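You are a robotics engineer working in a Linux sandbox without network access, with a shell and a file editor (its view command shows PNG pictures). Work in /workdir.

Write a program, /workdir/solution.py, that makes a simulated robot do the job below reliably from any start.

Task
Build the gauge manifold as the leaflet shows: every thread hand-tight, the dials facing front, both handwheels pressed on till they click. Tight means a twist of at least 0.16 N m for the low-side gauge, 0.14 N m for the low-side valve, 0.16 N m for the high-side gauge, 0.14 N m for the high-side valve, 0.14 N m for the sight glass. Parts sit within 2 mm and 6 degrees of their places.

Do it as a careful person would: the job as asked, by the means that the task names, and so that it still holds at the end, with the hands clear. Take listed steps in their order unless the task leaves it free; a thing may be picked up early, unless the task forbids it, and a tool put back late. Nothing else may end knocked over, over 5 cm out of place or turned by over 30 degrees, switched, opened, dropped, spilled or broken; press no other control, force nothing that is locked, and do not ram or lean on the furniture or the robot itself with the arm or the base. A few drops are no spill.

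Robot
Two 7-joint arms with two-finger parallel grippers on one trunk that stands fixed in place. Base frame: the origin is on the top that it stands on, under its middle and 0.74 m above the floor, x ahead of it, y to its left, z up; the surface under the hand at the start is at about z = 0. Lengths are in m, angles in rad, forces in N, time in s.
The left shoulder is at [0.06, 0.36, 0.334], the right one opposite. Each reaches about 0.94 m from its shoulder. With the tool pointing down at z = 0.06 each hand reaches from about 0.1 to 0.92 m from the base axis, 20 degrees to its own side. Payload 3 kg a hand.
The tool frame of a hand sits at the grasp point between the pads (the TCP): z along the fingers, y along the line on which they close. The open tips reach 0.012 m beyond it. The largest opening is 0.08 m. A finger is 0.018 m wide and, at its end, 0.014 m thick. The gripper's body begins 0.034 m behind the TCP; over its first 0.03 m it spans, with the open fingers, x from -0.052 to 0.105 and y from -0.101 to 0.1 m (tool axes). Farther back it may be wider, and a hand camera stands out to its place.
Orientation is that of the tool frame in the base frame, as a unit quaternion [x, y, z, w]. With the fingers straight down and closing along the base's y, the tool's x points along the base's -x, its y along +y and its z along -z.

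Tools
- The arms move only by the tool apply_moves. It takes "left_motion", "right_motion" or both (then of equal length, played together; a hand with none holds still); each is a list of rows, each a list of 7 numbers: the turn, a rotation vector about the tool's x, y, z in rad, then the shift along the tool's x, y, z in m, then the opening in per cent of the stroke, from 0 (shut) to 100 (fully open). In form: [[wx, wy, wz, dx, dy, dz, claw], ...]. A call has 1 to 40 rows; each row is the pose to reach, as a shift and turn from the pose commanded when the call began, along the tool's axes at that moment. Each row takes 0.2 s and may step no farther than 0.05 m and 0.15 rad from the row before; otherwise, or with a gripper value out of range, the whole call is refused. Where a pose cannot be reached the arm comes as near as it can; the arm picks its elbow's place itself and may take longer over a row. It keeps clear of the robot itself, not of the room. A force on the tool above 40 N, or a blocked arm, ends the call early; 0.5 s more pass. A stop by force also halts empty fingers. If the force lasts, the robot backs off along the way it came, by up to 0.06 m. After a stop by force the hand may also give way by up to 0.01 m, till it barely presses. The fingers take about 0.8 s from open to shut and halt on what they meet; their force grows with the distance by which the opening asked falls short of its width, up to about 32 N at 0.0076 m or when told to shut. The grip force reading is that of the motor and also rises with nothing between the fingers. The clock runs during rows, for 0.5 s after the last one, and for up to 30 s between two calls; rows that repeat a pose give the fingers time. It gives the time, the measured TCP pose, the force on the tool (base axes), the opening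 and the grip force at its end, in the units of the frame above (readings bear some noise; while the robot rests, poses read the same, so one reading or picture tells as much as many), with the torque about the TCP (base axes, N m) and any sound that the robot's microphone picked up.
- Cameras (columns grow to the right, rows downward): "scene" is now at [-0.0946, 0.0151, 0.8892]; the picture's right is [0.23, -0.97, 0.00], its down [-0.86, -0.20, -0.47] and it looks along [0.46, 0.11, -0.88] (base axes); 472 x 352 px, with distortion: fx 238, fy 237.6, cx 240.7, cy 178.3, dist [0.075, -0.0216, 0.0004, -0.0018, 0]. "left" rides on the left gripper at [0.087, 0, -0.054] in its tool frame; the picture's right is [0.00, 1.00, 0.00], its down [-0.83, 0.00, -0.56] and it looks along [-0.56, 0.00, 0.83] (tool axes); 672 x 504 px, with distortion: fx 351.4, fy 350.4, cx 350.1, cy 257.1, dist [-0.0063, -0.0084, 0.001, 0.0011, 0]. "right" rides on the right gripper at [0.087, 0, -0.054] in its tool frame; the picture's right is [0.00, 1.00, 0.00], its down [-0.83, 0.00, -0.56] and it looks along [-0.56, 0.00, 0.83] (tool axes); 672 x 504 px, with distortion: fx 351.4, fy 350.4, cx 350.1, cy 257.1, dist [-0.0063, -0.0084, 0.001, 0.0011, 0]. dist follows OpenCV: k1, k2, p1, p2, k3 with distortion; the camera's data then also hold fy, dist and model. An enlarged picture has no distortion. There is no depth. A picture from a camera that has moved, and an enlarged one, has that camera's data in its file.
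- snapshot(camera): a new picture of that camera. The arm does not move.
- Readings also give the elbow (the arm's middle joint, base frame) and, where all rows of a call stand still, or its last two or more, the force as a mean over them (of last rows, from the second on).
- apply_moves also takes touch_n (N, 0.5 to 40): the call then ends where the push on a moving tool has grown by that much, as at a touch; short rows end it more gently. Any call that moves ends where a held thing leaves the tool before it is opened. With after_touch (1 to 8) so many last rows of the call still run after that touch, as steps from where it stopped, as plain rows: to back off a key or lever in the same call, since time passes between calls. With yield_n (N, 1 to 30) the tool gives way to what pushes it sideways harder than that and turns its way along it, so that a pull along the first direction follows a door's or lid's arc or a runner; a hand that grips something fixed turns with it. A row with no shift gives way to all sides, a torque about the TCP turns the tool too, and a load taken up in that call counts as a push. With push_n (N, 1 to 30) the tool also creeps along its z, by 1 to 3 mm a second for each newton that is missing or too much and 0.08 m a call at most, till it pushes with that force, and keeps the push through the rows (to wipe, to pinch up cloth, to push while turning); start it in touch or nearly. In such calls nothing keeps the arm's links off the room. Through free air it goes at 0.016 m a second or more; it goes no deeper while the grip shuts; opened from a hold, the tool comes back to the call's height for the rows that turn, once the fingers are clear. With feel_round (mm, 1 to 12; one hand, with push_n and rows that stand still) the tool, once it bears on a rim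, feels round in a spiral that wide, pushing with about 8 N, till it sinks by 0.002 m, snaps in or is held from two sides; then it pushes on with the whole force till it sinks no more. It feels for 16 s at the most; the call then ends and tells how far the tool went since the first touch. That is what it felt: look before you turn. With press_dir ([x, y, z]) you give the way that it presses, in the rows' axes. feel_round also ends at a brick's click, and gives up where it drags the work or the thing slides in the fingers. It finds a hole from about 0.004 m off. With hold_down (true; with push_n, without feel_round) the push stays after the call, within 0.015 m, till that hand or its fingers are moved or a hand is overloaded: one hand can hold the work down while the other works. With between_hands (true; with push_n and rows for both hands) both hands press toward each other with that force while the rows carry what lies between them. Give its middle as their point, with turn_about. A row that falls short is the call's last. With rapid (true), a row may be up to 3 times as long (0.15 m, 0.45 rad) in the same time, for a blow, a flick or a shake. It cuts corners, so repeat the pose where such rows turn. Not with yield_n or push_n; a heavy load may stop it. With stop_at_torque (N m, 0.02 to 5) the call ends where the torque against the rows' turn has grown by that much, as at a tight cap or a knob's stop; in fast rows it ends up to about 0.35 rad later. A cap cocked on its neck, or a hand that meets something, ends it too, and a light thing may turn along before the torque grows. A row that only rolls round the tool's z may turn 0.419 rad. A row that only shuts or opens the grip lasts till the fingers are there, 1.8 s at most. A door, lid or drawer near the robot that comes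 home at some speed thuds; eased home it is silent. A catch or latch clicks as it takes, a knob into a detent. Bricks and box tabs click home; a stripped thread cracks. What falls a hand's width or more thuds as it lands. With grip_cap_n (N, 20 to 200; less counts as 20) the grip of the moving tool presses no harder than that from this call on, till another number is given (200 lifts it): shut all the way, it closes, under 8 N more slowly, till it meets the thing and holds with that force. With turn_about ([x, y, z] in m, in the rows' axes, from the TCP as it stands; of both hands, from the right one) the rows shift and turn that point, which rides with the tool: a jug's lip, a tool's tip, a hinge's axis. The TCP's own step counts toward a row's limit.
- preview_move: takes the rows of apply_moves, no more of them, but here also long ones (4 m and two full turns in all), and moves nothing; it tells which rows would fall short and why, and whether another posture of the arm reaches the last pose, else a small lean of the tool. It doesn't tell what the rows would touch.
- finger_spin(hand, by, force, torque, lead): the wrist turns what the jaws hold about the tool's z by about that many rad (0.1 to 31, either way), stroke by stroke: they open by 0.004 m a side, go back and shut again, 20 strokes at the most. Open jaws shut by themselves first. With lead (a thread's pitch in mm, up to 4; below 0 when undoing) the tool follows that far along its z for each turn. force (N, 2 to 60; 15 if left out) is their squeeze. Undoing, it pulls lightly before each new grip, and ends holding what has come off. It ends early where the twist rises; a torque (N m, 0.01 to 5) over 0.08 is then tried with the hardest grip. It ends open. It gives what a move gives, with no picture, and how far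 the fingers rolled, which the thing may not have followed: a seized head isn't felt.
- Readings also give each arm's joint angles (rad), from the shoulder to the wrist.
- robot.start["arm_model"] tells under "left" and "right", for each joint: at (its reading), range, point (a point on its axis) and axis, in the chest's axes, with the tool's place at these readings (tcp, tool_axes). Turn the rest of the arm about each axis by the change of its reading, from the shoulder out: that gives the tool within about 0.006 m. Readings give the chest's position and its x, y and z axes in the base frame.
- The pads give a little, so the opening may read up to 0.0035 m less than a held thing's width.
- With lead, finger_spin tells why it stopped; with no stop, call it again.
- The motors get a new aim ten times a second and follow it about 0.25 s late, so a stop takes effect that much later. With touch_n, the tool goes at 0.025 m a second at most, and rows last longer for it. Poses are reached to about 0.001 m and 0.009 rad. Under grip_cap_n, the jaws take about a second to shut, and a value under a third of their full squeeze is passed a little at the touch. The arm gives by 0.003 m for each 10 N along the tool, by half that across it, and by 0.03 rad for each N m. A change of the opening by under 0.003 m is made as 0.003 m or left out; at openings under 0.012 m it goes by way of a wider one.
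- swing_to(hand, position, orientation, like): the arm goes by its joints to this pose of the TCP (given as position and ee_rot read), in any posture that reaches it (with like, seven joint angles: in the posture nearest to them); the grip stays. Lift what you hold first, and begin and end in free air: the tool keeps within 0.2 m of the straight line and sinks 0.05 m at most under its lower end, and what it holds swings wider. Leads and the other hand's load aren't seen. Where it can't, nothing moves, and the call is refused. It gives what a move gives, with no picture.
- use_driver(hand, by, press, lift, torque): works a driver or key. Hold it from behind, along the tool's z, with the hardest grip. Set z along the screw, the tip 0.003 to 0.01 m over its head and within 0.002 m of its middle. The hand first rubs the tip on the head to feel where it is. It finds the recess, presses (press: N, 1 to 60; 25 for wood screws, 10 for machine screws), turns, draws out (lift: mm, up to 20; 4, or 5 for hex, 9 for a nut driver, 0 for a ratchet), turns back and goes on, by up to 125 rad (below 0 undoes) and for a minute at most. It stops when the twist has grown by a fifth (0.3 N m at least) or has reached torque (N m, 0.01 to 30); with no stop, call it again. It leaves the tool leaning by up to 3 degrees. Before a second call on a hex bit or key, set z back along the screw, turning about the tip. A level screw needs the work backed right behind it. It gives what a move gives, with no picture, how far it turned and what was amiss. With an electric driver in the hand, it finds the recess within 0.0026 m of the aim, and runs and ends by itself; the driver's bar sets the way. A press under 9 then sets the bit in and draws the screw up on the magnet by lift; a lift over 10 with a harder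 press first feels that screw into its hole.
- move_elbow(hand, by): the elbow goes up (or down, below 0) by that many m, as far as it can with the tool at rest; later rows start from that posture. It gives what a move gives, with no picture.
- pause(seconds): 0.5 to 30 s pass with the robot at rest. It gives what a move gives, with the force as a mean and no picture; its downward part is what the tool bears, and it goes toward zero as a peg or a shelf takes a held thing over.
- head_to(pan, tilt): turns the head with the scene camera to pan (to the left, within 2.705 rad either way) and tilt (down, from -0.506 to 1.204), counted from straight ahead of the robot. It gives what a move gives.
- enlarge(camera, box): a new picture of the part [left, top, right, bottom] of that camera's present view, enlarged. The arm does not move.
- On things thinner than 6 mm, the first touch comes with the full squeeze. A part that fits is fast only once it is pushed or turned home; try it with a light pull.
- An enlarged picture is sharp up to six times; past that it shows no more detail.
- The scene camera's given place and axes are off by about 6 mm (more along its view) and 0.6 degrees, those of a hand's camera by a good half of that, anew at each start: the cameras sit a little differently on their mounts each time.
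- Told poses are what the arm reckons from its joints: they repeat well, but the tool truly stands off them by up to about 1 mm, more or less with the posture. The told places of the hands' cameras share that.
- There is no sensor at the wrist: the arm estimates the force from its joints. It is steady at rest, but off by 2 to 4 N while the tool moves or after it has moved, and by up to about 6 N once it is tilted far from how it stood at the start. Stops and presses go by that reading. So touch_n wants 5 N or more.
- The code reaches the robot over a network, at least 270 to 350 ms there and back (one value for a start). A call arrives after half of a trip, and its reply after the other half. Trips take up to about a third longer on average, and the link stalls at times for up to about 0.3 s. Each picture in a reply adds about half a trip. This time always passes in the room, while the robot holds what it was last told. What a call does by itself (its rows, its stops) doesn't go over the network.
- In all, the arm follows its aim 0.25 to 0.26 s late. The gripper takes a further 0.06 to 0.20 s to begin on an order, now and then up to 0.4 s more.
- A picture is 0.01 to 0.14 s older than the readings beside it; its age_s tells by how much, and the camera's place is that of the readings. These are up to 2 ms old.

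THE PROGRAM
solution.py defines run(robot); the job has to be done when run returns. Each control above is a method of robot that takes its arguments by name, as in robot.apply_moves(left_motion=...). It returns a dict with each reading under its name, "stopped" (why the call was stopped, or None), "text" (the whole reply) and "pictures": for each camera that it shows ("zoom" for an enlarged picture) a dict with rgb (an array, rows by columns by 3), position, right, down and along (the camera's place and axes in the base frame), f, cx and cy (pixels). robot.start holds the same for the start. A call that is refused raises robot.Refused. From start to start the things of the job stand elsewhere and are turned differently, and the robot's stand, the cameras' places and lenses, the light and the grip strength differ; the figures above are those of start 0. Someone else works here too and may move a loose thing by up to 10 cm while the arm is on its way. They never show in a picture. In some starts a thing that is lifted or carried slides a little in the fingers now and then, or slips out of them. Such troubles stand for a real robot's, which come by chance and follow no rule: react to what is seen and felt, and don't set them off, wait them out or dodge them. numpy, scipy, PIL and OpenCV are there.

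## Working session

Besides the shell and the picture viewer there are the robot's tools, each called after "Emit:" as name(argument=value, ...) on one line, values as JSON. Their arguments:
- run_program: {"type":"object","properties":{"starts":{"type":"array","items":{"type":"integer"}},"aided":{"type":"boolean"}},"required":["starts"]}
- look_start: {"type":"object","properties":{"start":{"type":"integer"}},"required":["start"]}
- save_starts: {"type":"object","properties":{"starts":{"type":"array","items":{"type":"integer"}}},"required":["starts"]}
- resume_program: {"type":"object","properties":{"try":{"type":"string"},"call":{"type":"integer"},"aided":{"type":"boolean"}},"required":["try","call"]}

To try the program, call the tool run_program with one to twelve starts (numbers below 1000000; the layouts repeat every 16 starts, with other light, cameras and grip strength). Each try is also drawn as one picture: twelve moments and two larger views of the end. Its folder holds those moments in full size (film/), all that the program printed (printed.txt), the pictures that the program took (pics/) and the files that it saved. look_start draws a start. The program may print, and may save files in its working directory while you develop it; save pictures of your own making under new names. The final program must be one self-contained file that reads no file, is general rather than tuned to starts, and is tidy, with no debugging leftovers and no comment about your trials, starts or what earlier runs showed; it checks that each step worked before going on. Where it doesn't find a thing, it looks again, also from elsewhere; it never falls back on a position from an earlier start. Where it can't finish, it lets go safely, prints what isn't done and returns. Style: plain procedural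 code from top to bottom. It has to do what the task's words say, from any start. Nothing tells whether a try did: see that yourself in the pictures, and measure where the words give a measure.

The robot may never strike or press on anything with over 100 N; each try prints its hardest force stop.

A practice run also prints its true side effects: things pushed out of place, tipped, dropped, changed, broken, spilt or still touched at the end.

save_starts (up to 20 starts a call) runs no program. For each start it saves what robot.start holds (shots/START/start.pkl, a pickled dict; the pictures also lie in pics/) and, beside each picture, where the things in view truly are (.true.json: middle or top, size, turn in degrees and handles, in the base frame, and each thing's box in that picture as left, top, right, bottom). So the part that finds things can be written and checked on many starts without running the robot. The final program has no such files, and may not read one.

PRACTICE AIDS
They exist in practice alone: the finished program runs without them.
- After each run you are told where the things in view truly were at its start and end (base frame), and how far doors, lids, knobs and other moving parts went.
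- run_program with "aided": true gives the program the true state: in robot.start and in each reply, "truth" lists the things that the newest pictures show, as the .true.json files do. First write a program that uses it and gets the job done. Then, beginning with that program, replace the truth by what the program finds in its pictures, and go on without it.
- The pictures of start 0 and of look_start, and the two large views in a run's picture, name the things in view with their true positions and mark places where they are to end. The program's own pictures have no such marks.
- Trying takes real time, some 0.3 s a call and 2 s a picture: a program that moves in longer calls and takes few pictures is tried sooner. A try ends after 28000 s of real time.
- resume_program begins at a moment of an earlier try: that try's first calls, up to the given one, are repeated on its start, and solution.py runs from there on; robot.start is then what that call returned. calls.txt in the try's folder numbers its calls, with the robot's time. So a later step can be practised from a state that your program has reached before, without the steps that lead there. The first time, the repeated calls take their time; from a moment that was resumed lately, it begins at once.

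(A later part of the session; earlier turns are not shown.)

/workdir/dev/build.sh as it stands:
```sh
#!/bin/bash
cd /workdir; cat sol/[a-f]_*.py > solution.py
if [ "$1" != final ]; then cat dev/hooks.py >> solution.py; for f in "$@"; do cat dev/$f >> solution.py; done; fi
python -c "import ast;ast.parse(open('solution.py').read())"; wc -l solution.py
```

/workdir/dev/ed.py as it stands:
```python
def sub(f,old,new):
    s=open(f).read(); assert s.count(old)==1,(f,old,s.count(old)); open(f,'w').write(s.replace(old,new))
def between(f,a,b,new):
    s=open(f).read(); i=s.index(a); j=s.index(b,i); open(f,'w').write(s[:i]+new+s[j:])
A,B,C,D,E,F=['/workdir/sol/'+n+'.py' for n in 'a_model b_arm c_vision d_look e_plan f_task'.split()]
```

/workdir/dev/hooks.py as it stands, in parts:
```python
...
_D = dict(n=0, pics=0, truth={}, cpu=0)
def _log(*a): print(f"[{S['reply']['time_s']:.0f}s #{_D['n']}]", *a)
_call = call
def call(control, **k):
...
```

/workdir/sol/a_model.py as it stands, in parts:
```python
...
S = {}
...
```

Emit:
run_program(starts=[9,3], aided=true)

```text
start 9: the program ran to its end; ended at 382 s after 167 calls; force stops 0; side effects: none; picture: runs/026_start9/film.png
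truly, at the start (base frame, m): sight glass middle [0.352, -0.032, 0.011], turned -21.0 degrees; low-side valve middle [0.248, 0.323, 0.011], turned -179.0 degrees; high-side valve middle [0.075, -0.145, 0.011], turned 64.0 degrees; low-side handwheel middle [0.118, 0.15, 0.008], turned -75.0 degrees; high-side handwheel middle [0.104, 0.0, 0.008], turned -108.0 degrees; low-side gauge middle [0.306, 0.232, 0.046], turned 105.0 degrees; high-side gauge middle [0.31, -0.125, 0.052], turned -90.0 degrees; leaflet middle [0.527, 0.066, 0.133], turned -90.0 degrees; hose chart middle [0.539, -0.55, 0.133], turned -90.0 degrees; blue coupling middle [0.252, -0.362, 0.008], turned -173.0 degrees
truly, at the end (base frame, m): sight glass middle [0.352, -0.032, 0.011], turned -21.0 degrees; low-side valve middle [0.248, 0.323, 0.011], turned -179.0 degrees; high-side valve middle [0.075, -0.145, 0.011], turned 64.0 degrees; low-side handwheel middle [0.118, 0.15, 0.008], turned -75.0 degrees; high-side handwheel middle [0.104, 0.0, 0.008], turned -108.0 degrees; low-side gauge middle [0.255, 0.122, 0.082], turned -90.0 degrees; high-side gauge middle [0.255, 0.018, 0.082], turned -90.0 degrees
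 to the torque asked for tool yaw 89.7
[235s #106] glance low-side gauge p22 0.99 at [0.2548 0.122  0.0815] tilt 0 ERR [-0.2  0.  -0.5] ttilt 0 tyaw -90.0 yaw 0 moved [-0.  -0.  -0.5] cpu 0.1
[235s #106] screw_in low-side gauge turned 3.01 cpu 0.3
[235s #106] install low-side gauge DONE cpu 4.0
[240s #107]   SWING off right [ 1.26  0.16 -0.08  2.32  0.01  0.68 -0.39] like [ 0.38  0.02  0.03  2.61  0.38  0.73 -2.52] got [ 0.68  0.02 -0.27  2.61  0.4   0.74 -2.53]
[245s #111] look_closely high-side gauge True p24 scores [0.97 0.97] at [ 0.3096 -0.1256  0.0523] tilt 3 ERR [-0.4 -0.6  0.3] ttilt 0 tyaw -90.0 yaw -2 cpu 1.1
[245s #111] plan high-side gauge left cost 1.0 lean 9/10 across 0.026 open 0.044 gc 0.0 goal [0.2549 0.0181 0.04  ] cpu 0.3
[268s #121] pick_up high-side gauge p25 scores [0.98 0.97 0.97] w 0.026 cpu 0.3
[270s #123] glance high-side gauge p26 0.97 at [0.2545 0.0189 0.1249] tilt 1 ERR [-0.5 -0.1 -0.1] ttilt 1 tyaw -90.0 yaw -0 moved [-0.1  0.5 -1.2] cpu 0.1
[274s #125]   stop apply_moves {'touch_n': 6}  the force on the tool changed by as much as was asked; the  [] z 0.1257 w 0.026 F [0.0, -0.2, -1.3]
[292s #126]   stop apply_moves {'push_n': 8, 'feel_round': 4} None [] z 0.1201 w 0.026 F [-14.1, -1.5, 7.2]
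[292s #127] glance high-side gauge p27 0.98 at [0.255  0.0187 0.0846] tilt 0 ERR [-0.   0.7 -0.4] ttilt 0 tyaw -91.0 yaw -1 moved [-0.1 -0.  -0.1] cpu 0.1
[292s #127] lower_into True depth 0.0074 off [0.4 0.7] cpu 0.1
[296s #130] glance high-side gauge p28 0.99 at [0.2548 0.0181 0.0842] tilt 1 ERR [-0.2  0.1 -0.8] ttilt 0 tyaw -91.0 yaw -1 moved [-0.1  0.  -0.8] cpu 0.1
[296s #130] plan_over high-side gauge left sweep 195 cpu 0.1
[373s #162]   stop finger_spin {} the twist at the wrist rose to the torque asked for [] z 0.1173 w 0.0409 F [-0.6, 0.7, -2.0]
[373s #162] , 1.768, 0.026, 2.082, -0.127] | right_elbow: [-0.0801, -0.3341, 0.6279] | chest position: [-0.0001, 0.0001, 0.334] | chest axes: [[1.0, 0.0, 0.0], [0.0, 1.0, 0.0], [0.0, 0.0, 1.0]] | head pan, tilt: [0.545, 1.201] | fingers rolled: 0.017 | strokes: 2 | stopped: the twist at the wrist rose to the torque asked for tool yaw -90.6
[377s #165] glance high-side gauge p29 0.99 at [0.2548 0.0181 0.0816] tilt 0 ERR [-0.2  0.1 -0.4] ttilt 0 tyaw -90.0 yaw 1 moved [-0.   0.  -0.4] cpu 0.1
[377s #165] screw_in high-side gauge turned 3.00 cpu 0.3
[377s #165] install high-side gauge DONE cpu 2.1
Not done: sight glass, low-side valve, high-side valve, low-side handwheel, high-side handwheel

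start 3: the program ran to its end; ended at 438 s after 196 calls; force stops 0; side effects: none; picture: runs/026_start3/film.png
truly, at the start (base frame, m): sight glass middle [0.49, -0.138, 0.011], turned -42.0 degrees; low-side valve middle [0.448, 0.062, 0.011], turned -89.0 degrees; high-side valve middle [0.464, -0.018, 0.011], turned 168.0 degrees; low-side handwheel middle [0.193, 0.174, 0.008], turned -111.0 degrees; high-side handwheel middle [0.234, 0.102, 0.008], turned 88.0 degrees; low-side gauge middle [0.41, 0.315, 0.052], turned -90.0 degrees; high-side gauge middle [0.435, -0.002, 0.026], turned -28.0 degrees; leaflet middle [0.616, 0.132, 0.133], turned -90.0 degrees; hose chart middle [0.639, -0.5, 0.133], turned -90.0 degrees; blue coupling middle [0.352, -0.312, 0.008], turned -173.0 degrees; green coupling middle [0.307, -0.227, 0.008], turned -173.0 degrees; red coupling middle [0.262, -0.292, 0.008], turned -173.0 degrees
truly, at the end (base frame, m): sight glass middle [0.49, -0.138, 0.011], turned -42.0 degrees; low-side valve middle [0.448, 0.062, 0.011], turned -89.0 degrees; high-side valve middle [0.464, -0.018, 0.011], turned 128.0 degrees; low-side handwheel middle [0.193, 0.174, 0.008], turned -111.0 degrees; high-side handwheel middle [0.234, 0.102, 0.008], turned 88.0 degrees; low-side gauge middle [0.355, 0.172, 0.082], turned -90.0 degrees; high-side gauge middle [0.355, 0.068, 0.082], turned -90.0 degrees
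to was refused: it found no way there; nothing moved from [0.909 0.129 0.14  2.695 1.21  0.721 0.487] [0.1811 0.0094 0.0885] to [-0.0958  0.206   0.3062  2.1713  0.6573  1.3763 -2.4729] [0.4791 0.1499 0.2246]
[300s #132] glance high-side gauge p28 0.79 at [0.4095 0.3121 0.0954] tilt 3 ERR [-1.5 -0.9 -0.6] ttilt 1 tyaw 135.0 yaw -135 moved [-0.8 -1.  -0.5] cpu 0.1
[305s #135] glance high-side gauge p29 0.78 at [0.4099 0.3147 0.0539] tilt 1 ERR [-1.1 -1.3 -1.1] ttilt 3 tyaw 135.0 yaw -135 moved [-0.1 -0.2  0.2] cpu 0.1
[305s #135] lower_into True depth 0.0081 off [0.6 0.7] cpu 0.1
[309s #138] glance high-side gauge p30 0.82 at [0.4099 0.3142 0.0512] tilt 0 ERR [-1.1 -0.8 -0.8] ttilt 0 tyaw 134.0 yaw -143 moved [ 0.  -0.2 -3.8] cpu 0.1
[309s #138] plan high-side gauge right cost 1.3 lean 0/0 across 0.026 open 0.044 gc 0.0 goal [0.3548 0.0674 0.04  ] cpu 0.3
[333s #148] pick_up high-side gauge p31 scores [0.97 0.8 ] w 0.026 cpu 0.2
[338s #151] glance high-side gauge p32 0.98 at [0.3546 0.0664 0.126 ] tilt 0 ERR [-0.4  0.4  1. ] ttilt 0 tyaw -90.0 yaw -0 moved [-0.  -0.5 -0.2] cpu 0.1
[342s #153]   stop apply_moves {'touch_n': 6}  the force on the tool changed by as much as was asked; the  [] z 0.1207 w 0.026 F [-0.4, 2.1, 2.0]
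[342s #154] glance high-side gauge p33 0.99 at [0.3546 0.0682 0.0855] tilt 0 ERR [-0.4  0.2  0.5] ttilt 0 tyaw -90.0 yaw 0 moved [-0.  -0.2 -0.5] cpu 0.1
[342s #154] lower_into True depth 0.0065 off [-0.2  0.9] cpu 0.1
[346s #157] glance high-side gauge p34 0.99 at [0.3548 0.0674 0.0846] tilt 0 ERR [-0.2 -0.6 -0.4] ttilt 0 tyaw -90.0 yaw 0 moved [-0.   0.1 -0.4] cpu 0.1
[346s #157] plan_over high-side gauge right sweep 195 cpu 0.1
[430s #190]   stop finger_spin {} the twist at the wrist rose to the torque asked for [] z 0.116 w 0.0408 F [-0.3, -0.9, 1.2]
[430s #190] 15, 2.33, 0.066, 0.531, -0.646] | right_elbow: [0.1471, -0.2149, 0.6141] | chest position: [0.0001, -0.0001, 0.334] | chest axes: [[1.0, 0.0, 0.0], [0.0, 1.0, 0.0], [0.0, 0.0, 1.0]] | head pan, tilt: [0.257, 1.086] | fingers rolled: 0.017 | strokes: 2 | stopped: the twist at the wrist rose to the torque asked for tool yaw 89.7
[433s #193] glance high-side gauge p35 0.99 at [0.3548 0.0674 0.082 ] tilt 0 ERR [-0.2 -0.6  0. ] ttilt 0 tyaw -90.0 yaw -0 moved [-0.  0.  0.] cpu 0.1
[433s #193] screw_in high-side gauge turned 3.00 cpu 0.3
[433s #193] install high-side gauge DONE cpu 12.6
Not done: sight glass, low-side valve, high-side valve, low-side handwheel, high-side handwheel
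```

```bash
cd /workdir; dev/build.sh
```

```text
1543 solution.py
```

Emit:
run_program(starts=[0,3,5,8,10,11], aided=true)

```text
start 0: the program ran to its end; ended at 1177 s after 534 calls; force stops 1, the hardest at 40 N; side effects: none; picture: runs/027_start0/film.png
truly, at the start (base frame, m): sight glass middle [0.256, -0.191, 0.011], turned -19.0 degrees; low-side valve middle [0.349, 0.123, 0.011], turned -58.0 degrees; high-side valve middle [0.106, 0.148, 0.011], turned -44.0 degrees; low-side handwheel middle [0.129, 0.219, 0.008], turned -48.0 degrees; high-side handwheel middle [0.145, 0.016, 0.008], turned 65.0 degrees; low-side gauge middle [0.388, 0.4, 0.013], turned 67.0 degrees; high-side gauge middle [0.323, -0.028, 0.013], turned -110.0 degrees; leaflet middle [0.518, 0.118, 0.133], turned -88.0 degrees; blue coupling middle [0.252, -0.312, 0.008], turned -173.0 degrees; green coupling middle [0.207, -0.227, 0.008], turned -173.0 degrees; hose chart middle [0.539, -0.5, 0.133], turned -90.0 degrees
truly, at the end (base frame, m): sight glass middle [0.255, 0.12, 0.048], turned 109.0 degrees; high-side valve middle [0.255, 0.002, 0.056], turned 50.0 degrees; low-side handwheel middle [0.255, 0.238, 0.074], turned -22.0 degrees; high-side handwheel middle [0.255, 0.002, 0.074], turned 119.0 degrees; low-side gauge middle [0.255, 0.172, 0.082], turned -90.0 degrees; high-side gauge middle [0.255, 0.068, 0.082], turned -90.0 degrees
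R [-2.5 -2.2  7.7] ttilt 92 tyaw 25.0 yaw 119 moved [ -1.2  -3.1 -10.1] cpu 0.1
[1005s #452]   stop apply_moves {'touch_n': 6}  the force on the tool changed by as much as was asked; the  [] z 0.0377 w 0.0614 F [1.0, -0.2, -0.4]
[1019s #459] look_closely high-side gauge True p83 scores [0.98 0.98] at [0.3651 0.5412 0.0122] tilt 91 ERR [-0.9  0.2 -0.8] ttilt 90 tyaw 25.0 yaw 116 cpu 0.9
[1019s #459] plan high-side gauge left cost 4.1 lean 30/62 across 0.063 open 0.080 gc 0.8 goal [ 0.3095 -0.0754  0.01  ] cpu 0.5
[1035s #466] pick_up high-side gauge p84 scores [0.99 0.98 0.98] w 0.0632 cpu 0.1
[1041s #469] glance high-side gauge p85 0.97 at [ 0.3093 -0.0758  0.0961] tilt 2 ERR [-0.7 -0.8 -0.9] ttilt 1 tyaw -17.0 yaw 75 moved [-0.1 -0.7  0.3] cpu 0.1
[1045s #472] glance high-side gauge p86 0.96 at [ 0.3096 -0.0752  0.0545] tilt 1 ERR [-0.4 -2.2 -1.5] ttilt 3 tyaw -17.0 yaw 75 moved [-0.1 -0.7  0.2] cpu 0.0
[1045s #472] lower_into True depth 0.0075 off [0.4 0.6] cpu 0.1
[1049s #475] glance high-side gauge p87 0.98 at [ 0.3094 -0.0754  0.0509] tilt 0 ERR [-0.6 -0.4 -1.1] ttilt 0 tyaw -17.0 yaw 78 moved [-0.1 -0.  -4.1] cpu 0.1
[1049s #475] plan high-side gauge left cost 1.1 lean 10/10 across 0.026 open 0.044 gc 0.0 goal [0.2545 0.0676 0.04  ] cpu 0.3
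[1069s #484] pick_up high-side gauge p88 scores [0.97 0.98] w 0.026 cpu 0.1
[1075s #487] glance high-side gauge p89 0.99 at [0.2538 0.0683 0.1264] tilt 0 ERR [-0.2  0.3 -0.6] ttilt 0 tyaw -90.0 yaw 0 moved [-0.   0.2  0.5] cpu 0.1
[1080s #489]   stop apply_moves {'touch_n': 6}  the force on the tool changed by as much as was asked; the  [] z 0.1184 w 0.026 F [1.6, -0.3, 0.1]
[1080s #490] glance high-side gauge p90 0.98 at [0.2548 0.0682 0.0845] tilt 0 ERR [-0.2  0.2 -0.5] ttilt 0 tyaw -90.0 yaw 0 moved [-0.1  0.1 -0.2] cpu 0.0
[1080s #490] lower_into True depth 0.0075 off [0.3 0.9] cpu 0.1
[1083s #493] glance high-side gauge p91 0.99 at [0.2545 0.0676 0.0852] tilt 0 ERR [-0.5 -0.4  0.2] ttilt 0 tyaw -90.0 yaw -0 moved [-0.   0.   0.2] cpu 0.1
[1083s #493] plan_over high-side gauge right sweep 195 cpu 0.1
[1169s #528]   stop finger_spin {} the twist at the wrist rose to the torque asked for [] z 0.1163 w 0.0411 F [1.0, 1.3, 0.1]
[1172s #531] glance high-side gauge p92 0.99 at [0.2545 0.0676 0.0824] tilt 0 ERR [-0.5 -0.4  0.4] ttilt 0 tyaw -90.0 yaw -0 moved [0.  0.1 0.4] cpu 0.1
[1172s #531] screw_in high-side gauge turned 3.01 cpu 0.3
[1172s #531] install high-side gauge DONE cpu 11.2
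The gauge manifold is built.

start 3: the program ran to its end; ended at 1005 s after 465 calls; force stops 0; side effects: none; picture: runs/027_start3/film.png
truly, at the start (base frame, m): sight glass middle [0.49, -0.138, 0.011], turned -42.0 degrees; low-side valve middle [0.448, 0.062, 0.011], turned -89.0 degrees; high-side valve middle [0.464, -0.018, 0.011], turned 168.0 degrees; low-side handwheel middle [0.193, 0.174, 0.008], turned -111.0 degrees; high-side handwheel middle [0.234, 0.102, 0.008], turned 88.0 degrees; low-side gauge middle [0.41, 0.315, 0.052], turned -90.0 degrees; high-side gauge middle [0.435, -0.002, 0.026], turned -28.0 degrees; leaflet middle [0.616, 0.132, 0.133], turned -90.0 degrees; hose chart middle [0.639, -0.5, 0.133], turned -90.0 degrees; blue coupling middle [0.352, -0.312, 0.008], turned -173.0 degrees; green coupling middle [0.307, -0.227, 0.008], turned -173.0 degrees; red coupling middle [0.262, -0.292, 0.008], turned -173.0 degrees
truly, at the end (base frame, m): sight glass middle [0.355, 0.12, 0.048], turned 156.0 degrees; low-side valve middle [0.355, 0.238, 0.056], turned -40.0 degrees; high-side valve middle [0.355, 0.002, 0.056], turned 49.0 degrees; low-side handwheel middle [0.355, 0.238, 0.074], turned 144.0 degrees; high-side handwheel middle [0.355, 0.002, 0.074], turned 50.0 degrees; low-side gauge middle [0.355, 0.172, 0.082], turned -90.0 degrees; high-side gauge middle [0.355, 0.068, 0.082], turned -90.0 degrees
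] glance low-side gauge p69 0.82 at [0.3548 0.1714 0.0819] tilt 0 ERR [-0.2 -0.6 -0.1] ttilt 0 tyaw -90.0 yaw -0 moved [-0.   0.  -0.1] cpu 0.1
[833s #386] screw_in low-side gauge turned 3.00 cpu 0.3
[833s #386] install low-side gauge DONE cpu 2.7
[839s #390] look_closely high-side gauge True p71 scores [0.86 0.9 ] at [0.42   0.0076 0.0119] tilt 91 ERR [-1.  -0.4 -1.1] ttilt 90 tyaw -31.0 yaw 55 cpu 0.9
[839s #390] plan high-side gauge left cost 4.8 lean 29/66 across 0.063 open 0.080 gc 1.1 goal [0.4098 0.3144 0.01  ] cpu 0.4
[861s #400] pick_up high-side gauge p72 scores [0.82 0.87 0.89] w 0.0632 cpu 0.2
[868s #403] glance high-side gauge p73 0.82 at [0.4088 0.3136 0.0963] tilt 1 ERR [-2.2 -1.4  0.3] ttilt 1 tyaw 138.0 yaw -134 moved [-1.  -0.6  0.6] cpu 0.1
[872s #406] glance high-side gauge p74 0.83 at [0.4098 0.3143 0.0548] tilt 0 ERR [-2.2 -1.7 -0.2] ttilt 3 tyaw 137.0 yaw -135 moved [-0.3 -0.5  0. ] cpu 0.1
[872s #406] lower_into True depth 0.0072 off [ 0.2 -0. ] cpu 0.1
[876s #409] glance high-side gauge p75 0.80 at [0.4098 0.3141 0.0515] tilt 1 ERR [-0.2 -0.9 -0.5] ttilt 0 tyaw 137.0 yaw -131 moved [-0.  -0.3 -3.5] cpu 0.1
[876s #409] plan high-side gauge right cost 1.2 lean 10/10 across 0.026 open 0.044 gc 0.0 goal [0.3548 0.0674 0.04  ] cpu 0.3
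[900s #419] pick_up high-side gauge p76 scores [0.99 0.78] w 0.026 cpu 0.2
[907s #422] glance high-side gauge p77 0.99 at [0.3544 0.0675 0.1257] tilt 0 ERR [-0.6  0.5 -1.3] ttilt 0 tyaw -90.0 yaw -0 moved [ 0.  -0.1  0.1] cpu 0.1
[911s #424]   stop apply_moves {'touch_n': 6}  the force on the tool changed by as much as was asked; the  [] z 0.1183 w 0.026 F [0.0, -1.2, 1.1]
[911s #425] glance high-side gauge p78 0.99 at [0.3546 0.0681 0.0842] tilt 0 ERR [-0.4  0.1 -0.8] ttilt 0 tyaw -90.0 yaw -0 moved [-0.  0. -0.] cpu 0.1
[911s #425] lower_into True depth 0.0078 off [-0.2  0.9] cpu 0.1
[915s #428] glance high-side gauge p79 0.99 at [0.3548 0.0674 0.0852] tilt 0 ERR [-0.2 -0.6  0.2] ttilt 0 tyaw -90.0 yaw 0 moved [-0.   0.1  0.2] cpu 0.1
[915s #428] plan_over high-side gauge right sweep 195 cpu 0.1
[996s #460]   stop finger_spin {} the twist at the wrist rose to the torque asked for [] z 0.1166 w 0.0408 F [0.3, -0.4, 1.1]
[999s #463] glance high-side gauge p80 0.99 at [0.3548 0.0674 0.0818] tilt 0 ERR [-0.2 -0.6 -0.2] ttilt 0 tyaw -90.0 yaw -0 moved [-0.   0.  -0.2] cpu 0.1
[999s #463] screw_in high-side gauge turned 3.00 cpu 0.3
[999s #463] install high-side gauge DONE cpu 2.9
The gauge manifold is built.

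start 5: the program ran to its end; ended at 538 s after 235 calls; force stops 0; side effects: none; picture: runs/027_start5/film.png
truly, at the start (base frame, m): sight glass middle [0.174, -0.078, 0.011], turned 156.0 degrees; low-side valve middle [0.304, 0.002, 0.013], turned 161.0 degrees; high-side valve middle [0.144, -0.206, 0.011], turned 145.0 degrees; low-side handwheel middle [0.262, 0.163, 0.008], turned -41.0 degrees; high-side handwheel middle [0.226, 0.058, 0.008], turned 73.0 degrees; low-side gauge middle [0.442, 0.082, 0.013], turned 159.0 degrees; high-side gauge middle [0.453, -0.05, 0.013], turned 142.0 degrees; leaflet middle [0.632, 0.028, 0.133], turned -90.0 degrees; blue coupling middle [0.352, -0.363, 0.008], turned -173.0 degrees; hose chart middle [0.639, -0.55, 0.133], turned -90.0 degrees; green coupling middle [0.307, -0.278, 0.008], turned -173.0 degrees; red coupling middle [0.262, -0.343, 0.008], turned -173.0 degrees; yellow coupling middle [0.217, -0.233, 0.008], turned -173.0 degrees
truly, at the end (base frame, m): sight glass middle [0.355, 0.07, 0.048], turned 37.0 degrees; low-side valve middle [0.355, 0.188, 0.056], turned 5.0 degrees; high-side valve middle [0.133, -0.208, 0.011], turned 123.0 degrees; low-side handwheel middle [0.262, 0.163, 0.008], turned -41.0 degrees; high-side handwheel middle [0.226, 0.058, 0.008], turned 73.0 degrees; low-side gauge middle [0.442, 0.082, 0.013], turned 159.0 degrees; high-side gauge middle [0.453, -0.05, 0.013], turned 142.0 degrees
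7
      low-side handwheel at [0.2595 0.1625 0.0151] tilt 0 ERR [-2.5 -0.5  7.1] ttilt 0 tyaw -41.0 yaw -7
      high-side handwheel at [0.2237 0.0581 0.0153] tilt 0 ERR [-2.3  0.1  7.3] ttilt 0 tyaw 73.0 yaw 3
      high-side valve at [ 0.1338 -0.2067  0.0112] tilt 87 ERR [0.8 0.3 0.2] ttilt 90 tyaw 124.0 yaw 124 cpu 2.0
[481s #210] look_closely high-side valve True p37 scores [0.9  0.95] at [ 0.134  -0.206   0.0117] tilt 88 ERR [1.  1.  0.7] ttilt 90 tyaw 124.0 yaw 123 cpu 0.7
[481s #210] plan high-side valve left cost 4.2 lean 18/70 across 0.024 open 0.039 gc 0.8 goal [ 0.3552 -0.0478  0.04  ] cpu 0.6
[498s #217] pick_up high-side valve p38 scores [0.91 0.89 0.95] w 0.0239 cpu 0.2
high-side valve - the left hand is hemmed in
[502s #218] plan high-side valve left cost 2.4 lean 20/20 across 0.0239 open 0.040 gc 0.8 goal [ 0.1697 -0.0317  0.011 ] cpu 0.1
high-side valve - the left hand is hemmed in
[504s #219] plan high-side valve left cost 3.3 lean 20/20 across 0.0239 open 0.040 gc 0.8 goal [ 0.1802 -0.0289  0.011 ] cpu 0.2
high-side valve - the left hand is hemmed in
[506s #220] plan high-side valve left cost 3.6 lean 20/20 across 0.0239 open 0.040 gc 0.8 goal [ 0.1697 -0.0317  0.011 ] cpu 0.2
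high-side valve - the left hand is hemmed in
[507s #221] plan high-side valve left cost 4.4 lean 20/20 across 0.0239 open 0.040 gc 0.8 goal [ 0.1802 -0.0289  0.011 ] cpu 0.2
high-side valve - the left hand is hemmed in
[508s #222] plan high-side valve left cost 5.3 lean 20/20 across 0.0239 open 0.040 gc 0.8 goal [ 0.162  -0.1354  0.011 ] cpu 0.2
high-side valve - the left hand is hemmed in
[510s #223] plan high-side valve left cost 5.9 lean 20/20 across 0.0239 open 0.040 gc 0.8 goal [0.45   0.3492 0.011 ] cpu 0.2
high-side valve - the left hand is hemmed in
[511s #224] plan high-side valve left cost 1.4 lean 20/20 across 0.0239 open 0.040 gc 0.8 goal [ 0.1592 -0.0499  0.011 ] cpu 0.1
- the left hand is hemmed in
[512s #225] plan high-side valve left cost 1.8 lean 20/20 across 0.0239 open 0.040 gc 0.8 goal [ 0.1592 -0.0499  0.011 ] cpu 0.1
- the left hand is hemmed in
[513s #226] plan high-side valve left cost 2.5 lean 20/20 across 0.0239 open 0.040 gc 0.8 goal [ 0.1592 -0.0499  0.011 ] cpu 0.1
- the left hand is hemmed in
[523s #228]   stop apply_moves {'touch_n': 6}  the force on the tool changed by as much as was asked; the  [] z 0.0147 w 0.0239 F [-0.2, 0.1, 2.0]
Not done: high-side valve, low-side handwheel, high-side handwheel, low-side gauge, high-side gauge

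start 8: the program ran to its end; ended at 884 s after 451 calls; force stops 0; side effects: none; picture: runs/027_start8/film.png
truly, at the start (base frame, m): sight glass middle [0.366, -0.163, 0.011], turned -138.0 degrees; low-side valve middle [0.34, 0.368, 0.011], turned -178.0 degrees; high-side valve middle [0.416, 0.243, 0.011], turned 13.0 degrees; low-side handwheel middle [0.259, 0.209, 0.008], turned -82.0 degrees; high-side handwheel middle [0.273, 0.037, 0.008], turned 9.0 degrees; low-side gauge middle [0.41, 0.315, 0.052], turned -90.0 degrees; high-side gauge middle [0.43, -0.047, 0.046], turned 94.0 degrees; leaflet middle [0.593, 0.173, 0.133], turned -97.0 degrees; hose chart middle [0.639, -0.5, 0.133], turned -90.0 degrees
truly, at the end (base frame, m): sight glass middle [0.355, 0.12, 0.048], turned -45.0 degrees; low-side valve middle [0.355, 0.238, 0.056], turned -85.0 degrees; high-side valve middle [0.355, 0.002, 0.056], turned 173.0 degrees; low-side handwheel middle [0.355, 0.238, 0.074], turned -90.0 degrees; high-side handwheel middle [0.355, 0.002, 0.074], turned 136.0 degrees; low-side gauge middle [0.453, 0.357, 0.02], turned -27.0 degrees; high-side gauge middle [0.43, -0.047, 0.046], turned 94.0 degrees
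8  2.64  0.17  0.8   0.21]
[859s #433] glance low-side gauge p87 0.57 at [0.4117 0.3148 0.0975] tilt 1 ERR [ 1.7  2.8 -0.5] ttilt 8 tyaw -74.0 yaw -165 moved [1.2 0.4 1.3] cpu 0.1
low-side gauge - it sits badly in the fingers
[859s #433] plan low-side gauge left cost 3.8 lean 20/20 across 0.0621 open 0.078 gc 0.4 goal [0.4103 0.3145 0.01  ] cpu 0.1
[862s #435] glance low-side gauge p88 0.59 at [0.4111 0.3137 0.097 ] tilt 1 ERR [ 3.1 -0.3 -1. ] ttilt 8 tyaw -134.0 yaw 135 moved [ 0.8 -0.9  1. ] cpu 0.1
low-side gauge - it sits badly in the fingers
[862s #435] plan low-side gauge left cost 3.2 lean 20/20 across 0.0621 open 0.078 gc 0.4 goal [0.4103 0.3145 0.01  ] cpu 0.2
[864s #436]   SWING off left [ 0.32  0.02 -0.12  2.67 -0.27  0.77 -0.36] like [ 0.11  0.   -0.06  2.7   0.39  0.72  0.5 ] got [ 0.23  0.   -0.18  2.7   0.39  0.72  0.5 ]
[864s #437] glance low-side gauge p89 0.61 at [0.4112 0.3152 0.0971] tilt 2 ERR [ 0.2  3.2 -0.9] ttilt 8 tyaw -45.0 yaw -135 moved [0.8 0.9 1.5] cpu 0.1
low-side gauge - it sits badly in the fingers
[864s #437] plan low-side gauge left cost 3.3 lean 20/20 across 0.0621 open 0.078 gc 0.4 goal [0.4103 0.3145 0.01  ] cpu 0.2
[867s #439] glance low-side gauge p90 0.54 at [0.4112 0.3145 0.0972] tilt 1 ERR [ 3.2  1.5 -0.8] ttilt 8 tyaw -104.0 yaw 165 moved [ 1.1 -0.3  1.2] cpu 0.1
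low-side gauge - it sits badly in the fingers
[867s #439] plan low-side gauge left cost 0.7 lean 20/20 across 0.0621 open 0.078 gc 0.4 goal [0.4103 0.3145 0.01  ] cpu 0.1
[869s #441] glance low-side gauge p91 0.54 at [0.4111 0.3146 0.097 ] tilt 1 ERR [ 3.1  1.6 -1. ] ttilt 8 tyaw -104.0 yaw 165 moved [ 1.  -0.3  1.2] cpu 0.1
- it sits badly in the fingers
[869s #441] plan low-side gauge left cost 1.1 lean 20/20 across 0.0621 open 0.078 gc 0.4 goal [0.4103 0.3145 0.01  ] cpu 0.2
[870s #443] glance low-side gauge p92 0.54 at [0.4111 0.3146 0.097 ] tilt 1 ERR [ 3.1  1.6 -1. ] ttilt 8 tyaw -104.0 yaw 165 moved [ 1.  -0.3  1.2] cpu 0.1
- it sits badly in the fingers
[870s #443] plan low-side gauge left cost 1.6 lean 20/20 across 0.0621 open 0.078 gc 0.4 goal [0.4103 0.3145 0.01  ] cpu 0.1
[872s #445] glance low-side gauge p93 0.55 at [0.4112 0.3144 0.0977] tilt 1 ERR [ 3.2  0.4 -0.3] ttilt 8 tyaw -119.0 yaw 150 moved [ 1.  -0.6  1.1] cpu 0.1
- it sits badly in the fingers
[876s #446]   stop apply_moves {'touch_n': 6}  the force on the tool changed by as much as was asked; the  [] z 0.0803 w 0.0621 F [1.4, -1.9, -3.4]
Not done: low-side gauge, high-side gauge

start 10: the program ran to its end; ended at 1068 s after 491 calls; force stops 0; side effects: none; picture: runs/027_start10/film.png
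truly, at the start (base frame, m): sight glass middle [0.389, 0.022, 0.011], turned -121.0 degrees; low-side valve middle [0.259, 0.164, 0.011], turned 77.0 degrees; high-side valve middle [0.367, -0.099, 0.011], turned 56.0 degrees; low-side handwheel middle [0.155, 0.032, 0.008], turned -101.0 degrees; high-side handwheel middle [0.168, -0.045, 0.008], turned -159.0 degrees; low-side gauge middle [0.363, 0.119, 0.019], turned 150.0 degrees; high-side gauge middle [0.344, -0.203, 0.046], turned -176.0 degrees; blue coupling middle [0.302, -0.412, 0.008], turned -173.0 degrees; leaflet middle [0.556, -0.036, 0.133], turned -97.0 degrees; green coupling middle [0.257, -0.327, 0.008], turned -173.0 degrees; hose chart middle [0.589, -0.6, 0.133], turned -90.0 degrees; yellow coupling middle [0.167, -0.282, 0.008], turned -173.0 degrees
truly, at the end (base frame, m): sight glass middle [0.305, 0.02, 0.048], turned -167.0 degrees; low-side handwheel middle [0.305, 0.138, 0.074], turned -167.0 degrees; high-side handwheel middle [0.305, -0.098, 0.074], turned 150.0 degrees; low-side gauge middle [0.305, 0.072, 0.082], turned -90.0 degrees; high-side gauge middle [0.305, -0.032, 0.082], turned -90.0 degrees
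1 at [ 0.3597 -0.1747  0.0592] tilt 0 ERR [-1.3  2.3  7.2] ttilt 3 tyaw -61.0 yaw 29 moved [-0.6  0.9 -6. ] cpu 0.1
[918s #425] lower_into False depth 0.0028 off [0.  0.3] cpu 0.1
[920s #427] glance high-side gauge p75 0.94 at [ 0.3588 -0.173   0.092 ] tilt 4 ERR [-1.2  2.   5. ] ttilt 3 tyaw -60.0 yaw 30 moved [ 0.2 -0.5 -2.3] cpu 0.1
[924s #429]   stop apply_moves {'touch_n': 6}  the force on the tool changed by as much as was asked; the  [] z 0.1144 w 0.0252 F [0.9, -0.2, 1.1]
[930s #430]   stop apply_moves {'push_n': 8, 'feel_round': 4}  it sank and bears again, or is held from two sides; the com [] z 0.1042 w 0.0252 F [0.5, 1.3, 1.5]
[930s #431] glance high-side gauge p76 0.95 at [ 0.361  -0.172   0.0544] tilt 3 ERR [-1.   2.   2.4] ttilt 2 tyaw -60.0 yaw 30 moved [ 0.1 -0.5 -2.1] cpu 0.1
[930s #431] lower_into True depth 0.0075 off [-0.2  4.6] cpu 0.1
[934s #434] glance high-side gauge p77 0.98 at [ 0.3598 -0.1749  0.0522] tilt 0 ERR [-1.2  0.1  0.2] ttilt 0 tyaw -60.0 yaw 30 moved [-0.1  0.1 -2.8] cpu 0.1
[934s #434] plan high-side gauge left cost 0.1 lean 0/0 across 0.026 open 0.044 gc 0.0 goal [ 0.3048 -0.032   0.04  ] cpu 0.3
[946s #441] pick_up high-side gauge p78 scores [0.99 0.99] w 0.026 cpu 0.1
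[950s #444] glance high-side gauge p79 0.93 at [ 0.3042 -0.0333  0.1251] tilt 1 ERR [-0.8 -0.3 -0.9] ttilt 1 tyaw -90.0 yaw 0 moved [-0.2 -0.7 -0.1] cpu 0.1
[955s #446]   stop apply_moves {'touch_n': 6}  the force on the tool changed by as much as was asked; the  [] z 0.1242 w 0.026 F [0.2, -0.7, -1.4]
[973s #447]   stop apply_moves {'push_n': 8, 'feel_round': 4} None [] z 0.119 w 0.026 F [-3.4, 3.2, 6.0]
[973s #448] glance high-side gauge p80 0.97 at [ 0.3044 -0.0319  0.0842] tilt 0 ERR [-0.6  0.1 -0.8] ttilt 0 tyaw -90.0 yaw -0 moved [-0.1 -0.3 -0.1] cpu 0.1
[973s #448] lower_into True depth 0.0078 off [-0.3  0. ] cpu 0.1
[978s #451] glance high-side gauge p81 0.99 at [ 0.3048 -0.032   0.0847] tilt 0 ERR [-0.2  0.  -0.3] ttilt 0 tyaw -90.0 yaw 1 moved [-0.   0.  -0.3] cpu 0.1
[978s #451] plan_over high-side gauge left sweep 195 cpu 0.1
[1060s #483]   stop finger_spin {} the twist at the wrist rose to the torque asked for [] z 0.1164 w 0.041 F [1.0, 0.7, -2.8]
[1063s #486] glance high-side gauge p82 0.99 at [ 0.3048 -0.032   0.0818] tilt 0 ERR [-0.2  0.  -0.2] ttilt 0 tyaw -90.0 yaw 1 moved [-0.1  0.  -0.2] cpu 0.1
[1063s #486] screw_in high-side gauge turned 3.01 cpu 0.2
[1063s #486] install high-side gauge DONE cpu 3.2
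The gauge manifold is built.

start 11: the program ran to its end; ended at 1937 s after 1010 calls; force stops 0; side effects: none; picture: runs/027_start11/film.png
truly, at the start (base frame, m): sight glass middle [0.334, 0.068, 0.011], turned 170.0 degrees; low-side valve middle [0.065, 0.127, 0.011], turned -87.0 degrees; high-side valve middle [0.12, 0.059, 0.011], turned 170.0 degrees; low-side handwheel middle [0.156, 0.173, 0.008], turned 159.0 degrees; high-side handwheel middle [0.146, -0.02, 0.008], turned 14.0 degrees; low-side gauge middle [0.295, 0.28, 0.046], turned -54.0 degrees; high-side gauge middle [0.31, -0.075, 0.052], turned -90.0 degrees; leaflet middle [0.5, 0.192, 0.133], turned -91.0 degrees; hose chart middle [0.539, -0.5, 0.133], turned -90.0 degrees
truly, at the end (base frame, m): sight glass middle [0.255, 0.12, 0.048], turned -63.0 degrees; high-side valve middle [0.255, 0.002, 0.056], turned 31.0 degrees; low-side handwheel middle [0.255, 0.238, 0.074], turned 165.0 degrees; high-side handwheel middle [0.255, 0.002, 0.074], turned 20.0 degrees; low-side gauge middle [0.255, 0.172, 0.082], turned -90.0 degrees; high-side gauge middle [0.255, 0.068, 0.082], turned -90.0 degrees
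16s #886]   stop apply_moves {'touch_n': 15}  the force on the tool changed by as much as was asked; the  [] z 0.1053 w 0.0629 F [0.7, -3.0, 0.1]
low-side gauge - it could not be lifted
[1727s #892] look_closely low-side gauge True p124 scores [0.99 0.99] at [0.2535 0.1735 0.0828] tilt 1 ERR [-1.5  1.5 -2.2] ttilt 0 tyaw -92.0 yaw -1 cpu 0.9
[1727s #892] plan_over low-side gauge right sweep 195 cpu 0.1
[1808s #924]   stop finger_spin {} the twist at the wrist rose to the torque asked for [] z 0.1172 w 0.041 F [1.7, -4.0, 0.3]
[1811s #927] glance low-side gauge p125 0.83 at [0.255  0.1728 0.0819] tilt 0 ERR [-0.   0.8 -0.1] ttilt 0 tyaw -90.0 yaw -1 moved [-0.   0.  -0.1] cpu 0.1
[1811s #927] screw_in low-side gauge turned 3.00 cpu 0.2
[1811s #927] install low-side gauge DONE cpu 1.1
[1818s #930]   SWING off right [ 0.89 -0.09 -0.03  2.55 -0.07  0.99 -0.14] like [ 0.54 -0.02  0.03  2.58  0.41  0.77 -2.37] got [ 0.79 -0.02 -0.22  2.58  0.4   0.77 -2.37]
[1818s #931] look_closely high-side gauge True p127 scores [0.94 0.98] at [ 0.309  -0.0737  0.0507] tilt 1 ERR [-1.   1.3 -1.3] ttilt 0 tyaw -90.0 yaw 1 cpu 0.9
[1818s #931] plan high-side gauge right cost 0.7 lean 10/10 across 0.026 open 0.044 gc 0.0 goal [0.255  0.0688 0.04  ] cpu 0.3
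[1834s #938] pick_up high-side gauge p128 scores [0.99 0.94 0.98] w 0.026 cpu 0.2
[1837s #941] glance high-side gauge p129 0.98 at [0.2546 0.0687 0.1258] tilt 0 ERR [-0.4  1.7 -1.2] ttilt 0 tyaw -90.0 yaw 0 moved [-0.1 -0.2 -0.4] cpu 0.0
[1842s #943]   stop apply_moves {'touch_n': 6}  the force on the tool changed by as much as was asked; the  [] z 0.1191 w 0.026 F [-1.3, -0.5, -0.4]
[1842s #944] glance high-side gauge p130 0.99 at [0.2547 0.0691 0.0844] tilt 0 ERR [-0.3  1.1 -0.6] ttilt 0 tyaw -90.0 yaw 0 moved [-0.  -0.  -0.2] cpu 0.1
[1842s #944] lower_into True depth 0.0076 off [-0.1  0.1] cpu 0.1
[1846s #947] glance high-side gauge p131 0.99 at [0.2549 0.0689 0.085 ] tilt 0 ERR [-0.1  0.9 -0. ] ttilt 0 tyaw -90.0 yaw -0 moved [-0.  0. -0.] cpu 0.1
[1846s #947] plan_over high-side gauge right sweep 195 cpu 0.1
[1929s #979]   stop finger_spin {} the twist at the wrist rose to the torque asked for [] z 0.1173 w 0.041 F [-0.6, -4.8, 0.5]
[1932s #982] glance high-side gauge p132 0.99 at [0.2549 0.0689 0.0822] tilt 0 ERR [-0.1  0.9  0.2] ttilt 0 tyaw -90.0 yaw 1 moved [-0.   0.   0.2] cpu 0.1
[1932s #982] screw_in high-side gauge turned 3.00 cpu 0.3
[1932s #982] install high-side gauge DONE cpu 1.8
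The gauge manifold is built.
```

```bash
cd /workdir; cat > tmp/e.py <<'E'
exec(open('/workdir/dev/ed.py').read())
H='/workdir/dev/hooks.py'
sub(H,'''def _log(*a): print(f"[{S['reply']['time_s']:.0f}s #{_D['n']}]", *a)
''','''_print = print
def _log(*a):
    with open('log.txt', 'a') as f: _print(f"[{S['reply']['time_s']:.0f}s #{_D['n']}]", *a, file=f)
def print(*a):
    _log('!!', *a)
    if len(a) == 1: _print(*a)
''')
E
python tmp/e.py
cat > dev/pr.sh <<'E'
#!/bin/bash
# pr.sh RUN : shortened log
d=$(ls -d /workdir/runs/${1}* | tail -1); f=$d/log.txt; [ -f $f ] || f=$d/printed.txt
sed 's/the force on the tool changed by as much as was asked; the/touch/; s/the torque grew by the amount asked; the commanded pose is/torque/; s/it sank and bears again, or is held from two sides; the com/sank/; s/the twist at the wrist rose to the torque asked for/tight/; s/apply_moves //; s/ cpu [0-9.]*//; s/-side//g; s/ \[\] / /; s/  */ /g; s/handwheel/wheel/' $f | cut -c1-${2:-170}
E
for k in 0 3 5 8 10 11; do echo == $k; dev/pr.sh 027_start$k 150 | grep -n -E '^[a-z-]|limit|REFUSED|thud|False' | awk -F: '{k=$2; if (k!=p) print; p=k}' | head -30; done
```

```text
== 0
58:[284s #126] stop {'touch_n': 6} the force on the tool passed its limit at 40 N (the reading z 0.0603 w 0.0239 F [-1.2, 0.1, 3.2]
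70:[415s #182] REFUSED swing_to was refused: it found no way there; nothing moved from [1.269 0.335 0.154 2.382 1.529 0.499 0.735] [0.1058 0.1465 0.088 ]
83:low wheel - the hand met something on its way to it
132:low gauge - it could not be lifted
== 3
88:low wheel - it is no longer where it was
89:[564s #252] look_closely low wheel False p43 scores [0. 0.] at [ 0.2109 0.1534 -0.0782] tilt 95 ERR [ 43.9 60.4 -86.2] ttilt 0 tyaw -105.0 yaw -140
== 5
54:[234s #95] REFUSED it slipped out of the fingers from to None None
55:low valve - it slipped out of the fingers
87:high valve - it slipped out of the fingers
98:high valve - the left hand is hemmed in
112:- the left hand is hemmed in
== 8
66:[361s #164] look_closely high valve False p29 scores [0. 0.] at [ 0.4023 0.2758 -0.1362] tilt 21 ERR [ -63.7 67.8 -147.2] ttilt 90 tyaw 13.0 yaw 3
82:[443s #204] REFUSED swing_to was refused: it found no way there; nothing moved from [ 0.869 0.29 0.422 2.409 -0.297 0.962 -3.183] [ 0.1806 -0.0145 0.0
143:low gauge - it could not be lifted
144:[798s #395] look_closely low gauge False p76 scores [0. 0.97] at [0.3506 0.1643 0.0812] tilt 17 ERR [ 1.6 3.3 -2.8] ttilt 18 tyaw -107.0 yaw -17
148:[816s #408] look_closely low gauge False p79 scores [0.01 0.95] at [0.3495 0.164 0.0819] tilt 19 ERR [ 0.5 3. -2.1] ttilt 18 tyaw -107.0 yaw 164
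156:low gauge - it sits badly in the fingers
181:- it sits badly in the fingers
== 10
57:[234s #110] REFUSED swing_to was refused: it found no way there; nothing moved from [ 0.873 0.347 -0.161 2.206 0.522 1.178 0.379] [ 0.3485 -0.0172 0.1
77:[405s #187] REFUSED swing_to was refused: it found no way there; nothing moved from [-0.08 0.183 -0.021 2.599 0.695 0.942 0.353] [0.401 0.321 0.0869] 
105:high wheel - it is no longer where it was
106:[627s #290] look_closely high wheel False p50 scores [0. 0.] at [ 0.153 -0.0524 -0.1151] tilt 88 ERR [ 8. 64.6 -123.1] ttilt 0 tyaw -160.0 yaw -55
128:[716s #337] REFUSED swing_to was refused: it found no way there; nothing moved from [ 0.438 -0.005 -0.016 2.574 0.681 0.993 0.597] [0.3723 0.1334 0.16
153:[918s #425] lower_into False depth 0.0028 off [0. 0.3]
== 11
20:sight glass - the fingers did not close on it as they should
21:[111s #44] look_closely sight glass False p14 scores [0. 0.] at [0.3174 0.1057 0.0338] tilt 19 ERR [-51.6 97.7 22.8] ttilt 0 tyaw 162.0 yaw -165
47:[307s #135] REFUSED swing_to was refused: it found no way there; nothing moved from [ 0.82 0.187 0.405 2.517 0.796 -0.033 -0.553] [0.2938 0.1145 0.163
49:[309s #136] REFUSED swing_to was refused: it found no way there; nothing moved from [ 0.916 0.093 0.267 2.534 1.304 -0.14 -0.105] [0.3477 0.0557 0.193
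58:[357s #160] REFUSED swing_to was refused: it found no way there; nothing moved from [ 1.356 0.426 -0.012 2.224 -1.182 0.719 -0.77 ] [ 0.2446 -0.149 0.
59:[360s #161] REFUSED swing_to was refused: it found no way there; nothing moved from [ 0.792 0.169 0.637 2.403 -0.796 1.323 -1.225] [ 0.228 -0.0033 0.1
60:[361s #162] REFUSED swing_to was refused: it found no way there; nothing moved from [ 0.579 0.038 0.89 2.494 -0.604 1.62 -1.452] [0.2042 0.0878 0.2161
78:[564s #275] REFUSED swing_to was refused: it found no way there; nothing moved from [-0.171 -0.71 0.038 1.772 0.026 2.079 -0.131] [0.2998 0.3801 0.679
80:[585s #286] REFUSED swing_to was refused: it found no way there; nothing moved from [ 1.33 0.229 -0.333 2.539 -2.47 -0.354 -2.932] [0.1645 0.0484 0.09
82:[588s #287] REFUSED swing_to was refused: it found no way there; nothing moved from [ 1.328 0.237 -0.284 2.505 -1.789 -0.185 -1.969] [ 0.1805 -0.0662 
92:high valve - the left arm found no way to its goal
94:[588s #287] REFUSED swing_to was refused: it found no way there; nothing moved from [ 1.328 0.237 -0.284 2.505 -1.789 -0.185 -1.969] [ 0.1805 -0.0662 
117:high valve - it did not get tight
171:[1312s #750] lower_into False depth 0.0017 off [2.2 0.1]
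176:[1335s #756] lower_into False depth 0.0021 off [-0.3 -0.9]
181:[1359s #762] lower_into False depth 0.0017 off [ 0.3 -0.2]
182:low gauge - it would not go in
188:[1386s #769] lower_into False depth 0.0016 off [ 2.5 -0.5]
193:[1409s #775] lower_into False depth 0.0015 off [1.4 1. ]
198:[1433s #781] lower_into False depth 0.0014 off [2.1 0.1]
199:low gauge - it would not go in
205:[1459s #788] lower_into False depth 0.0014 off [ 0.5 -0.7]
210:[1482s #794] lower_into False depth 0.0013 off [0.3 0.3]
215:[1506s #800] lower_into False depth 0.0010 off [ 0.7 -0. ]
216:low gauge - it would not go in
222:[1532s #807] lower_into False depth 0.0013 off [ 2.6 -1.1]
227:[1556s #813] lower_into False depth 0.0014 off [-1.5 0.3]
232:[1579s #819] lower_into False depth 0.0013 off [ 1.3 -0.7]
233:low gauge - it would not go in
239:[1604s #826] lower_into False depth 0.0011 off [ 2. -1.]
```

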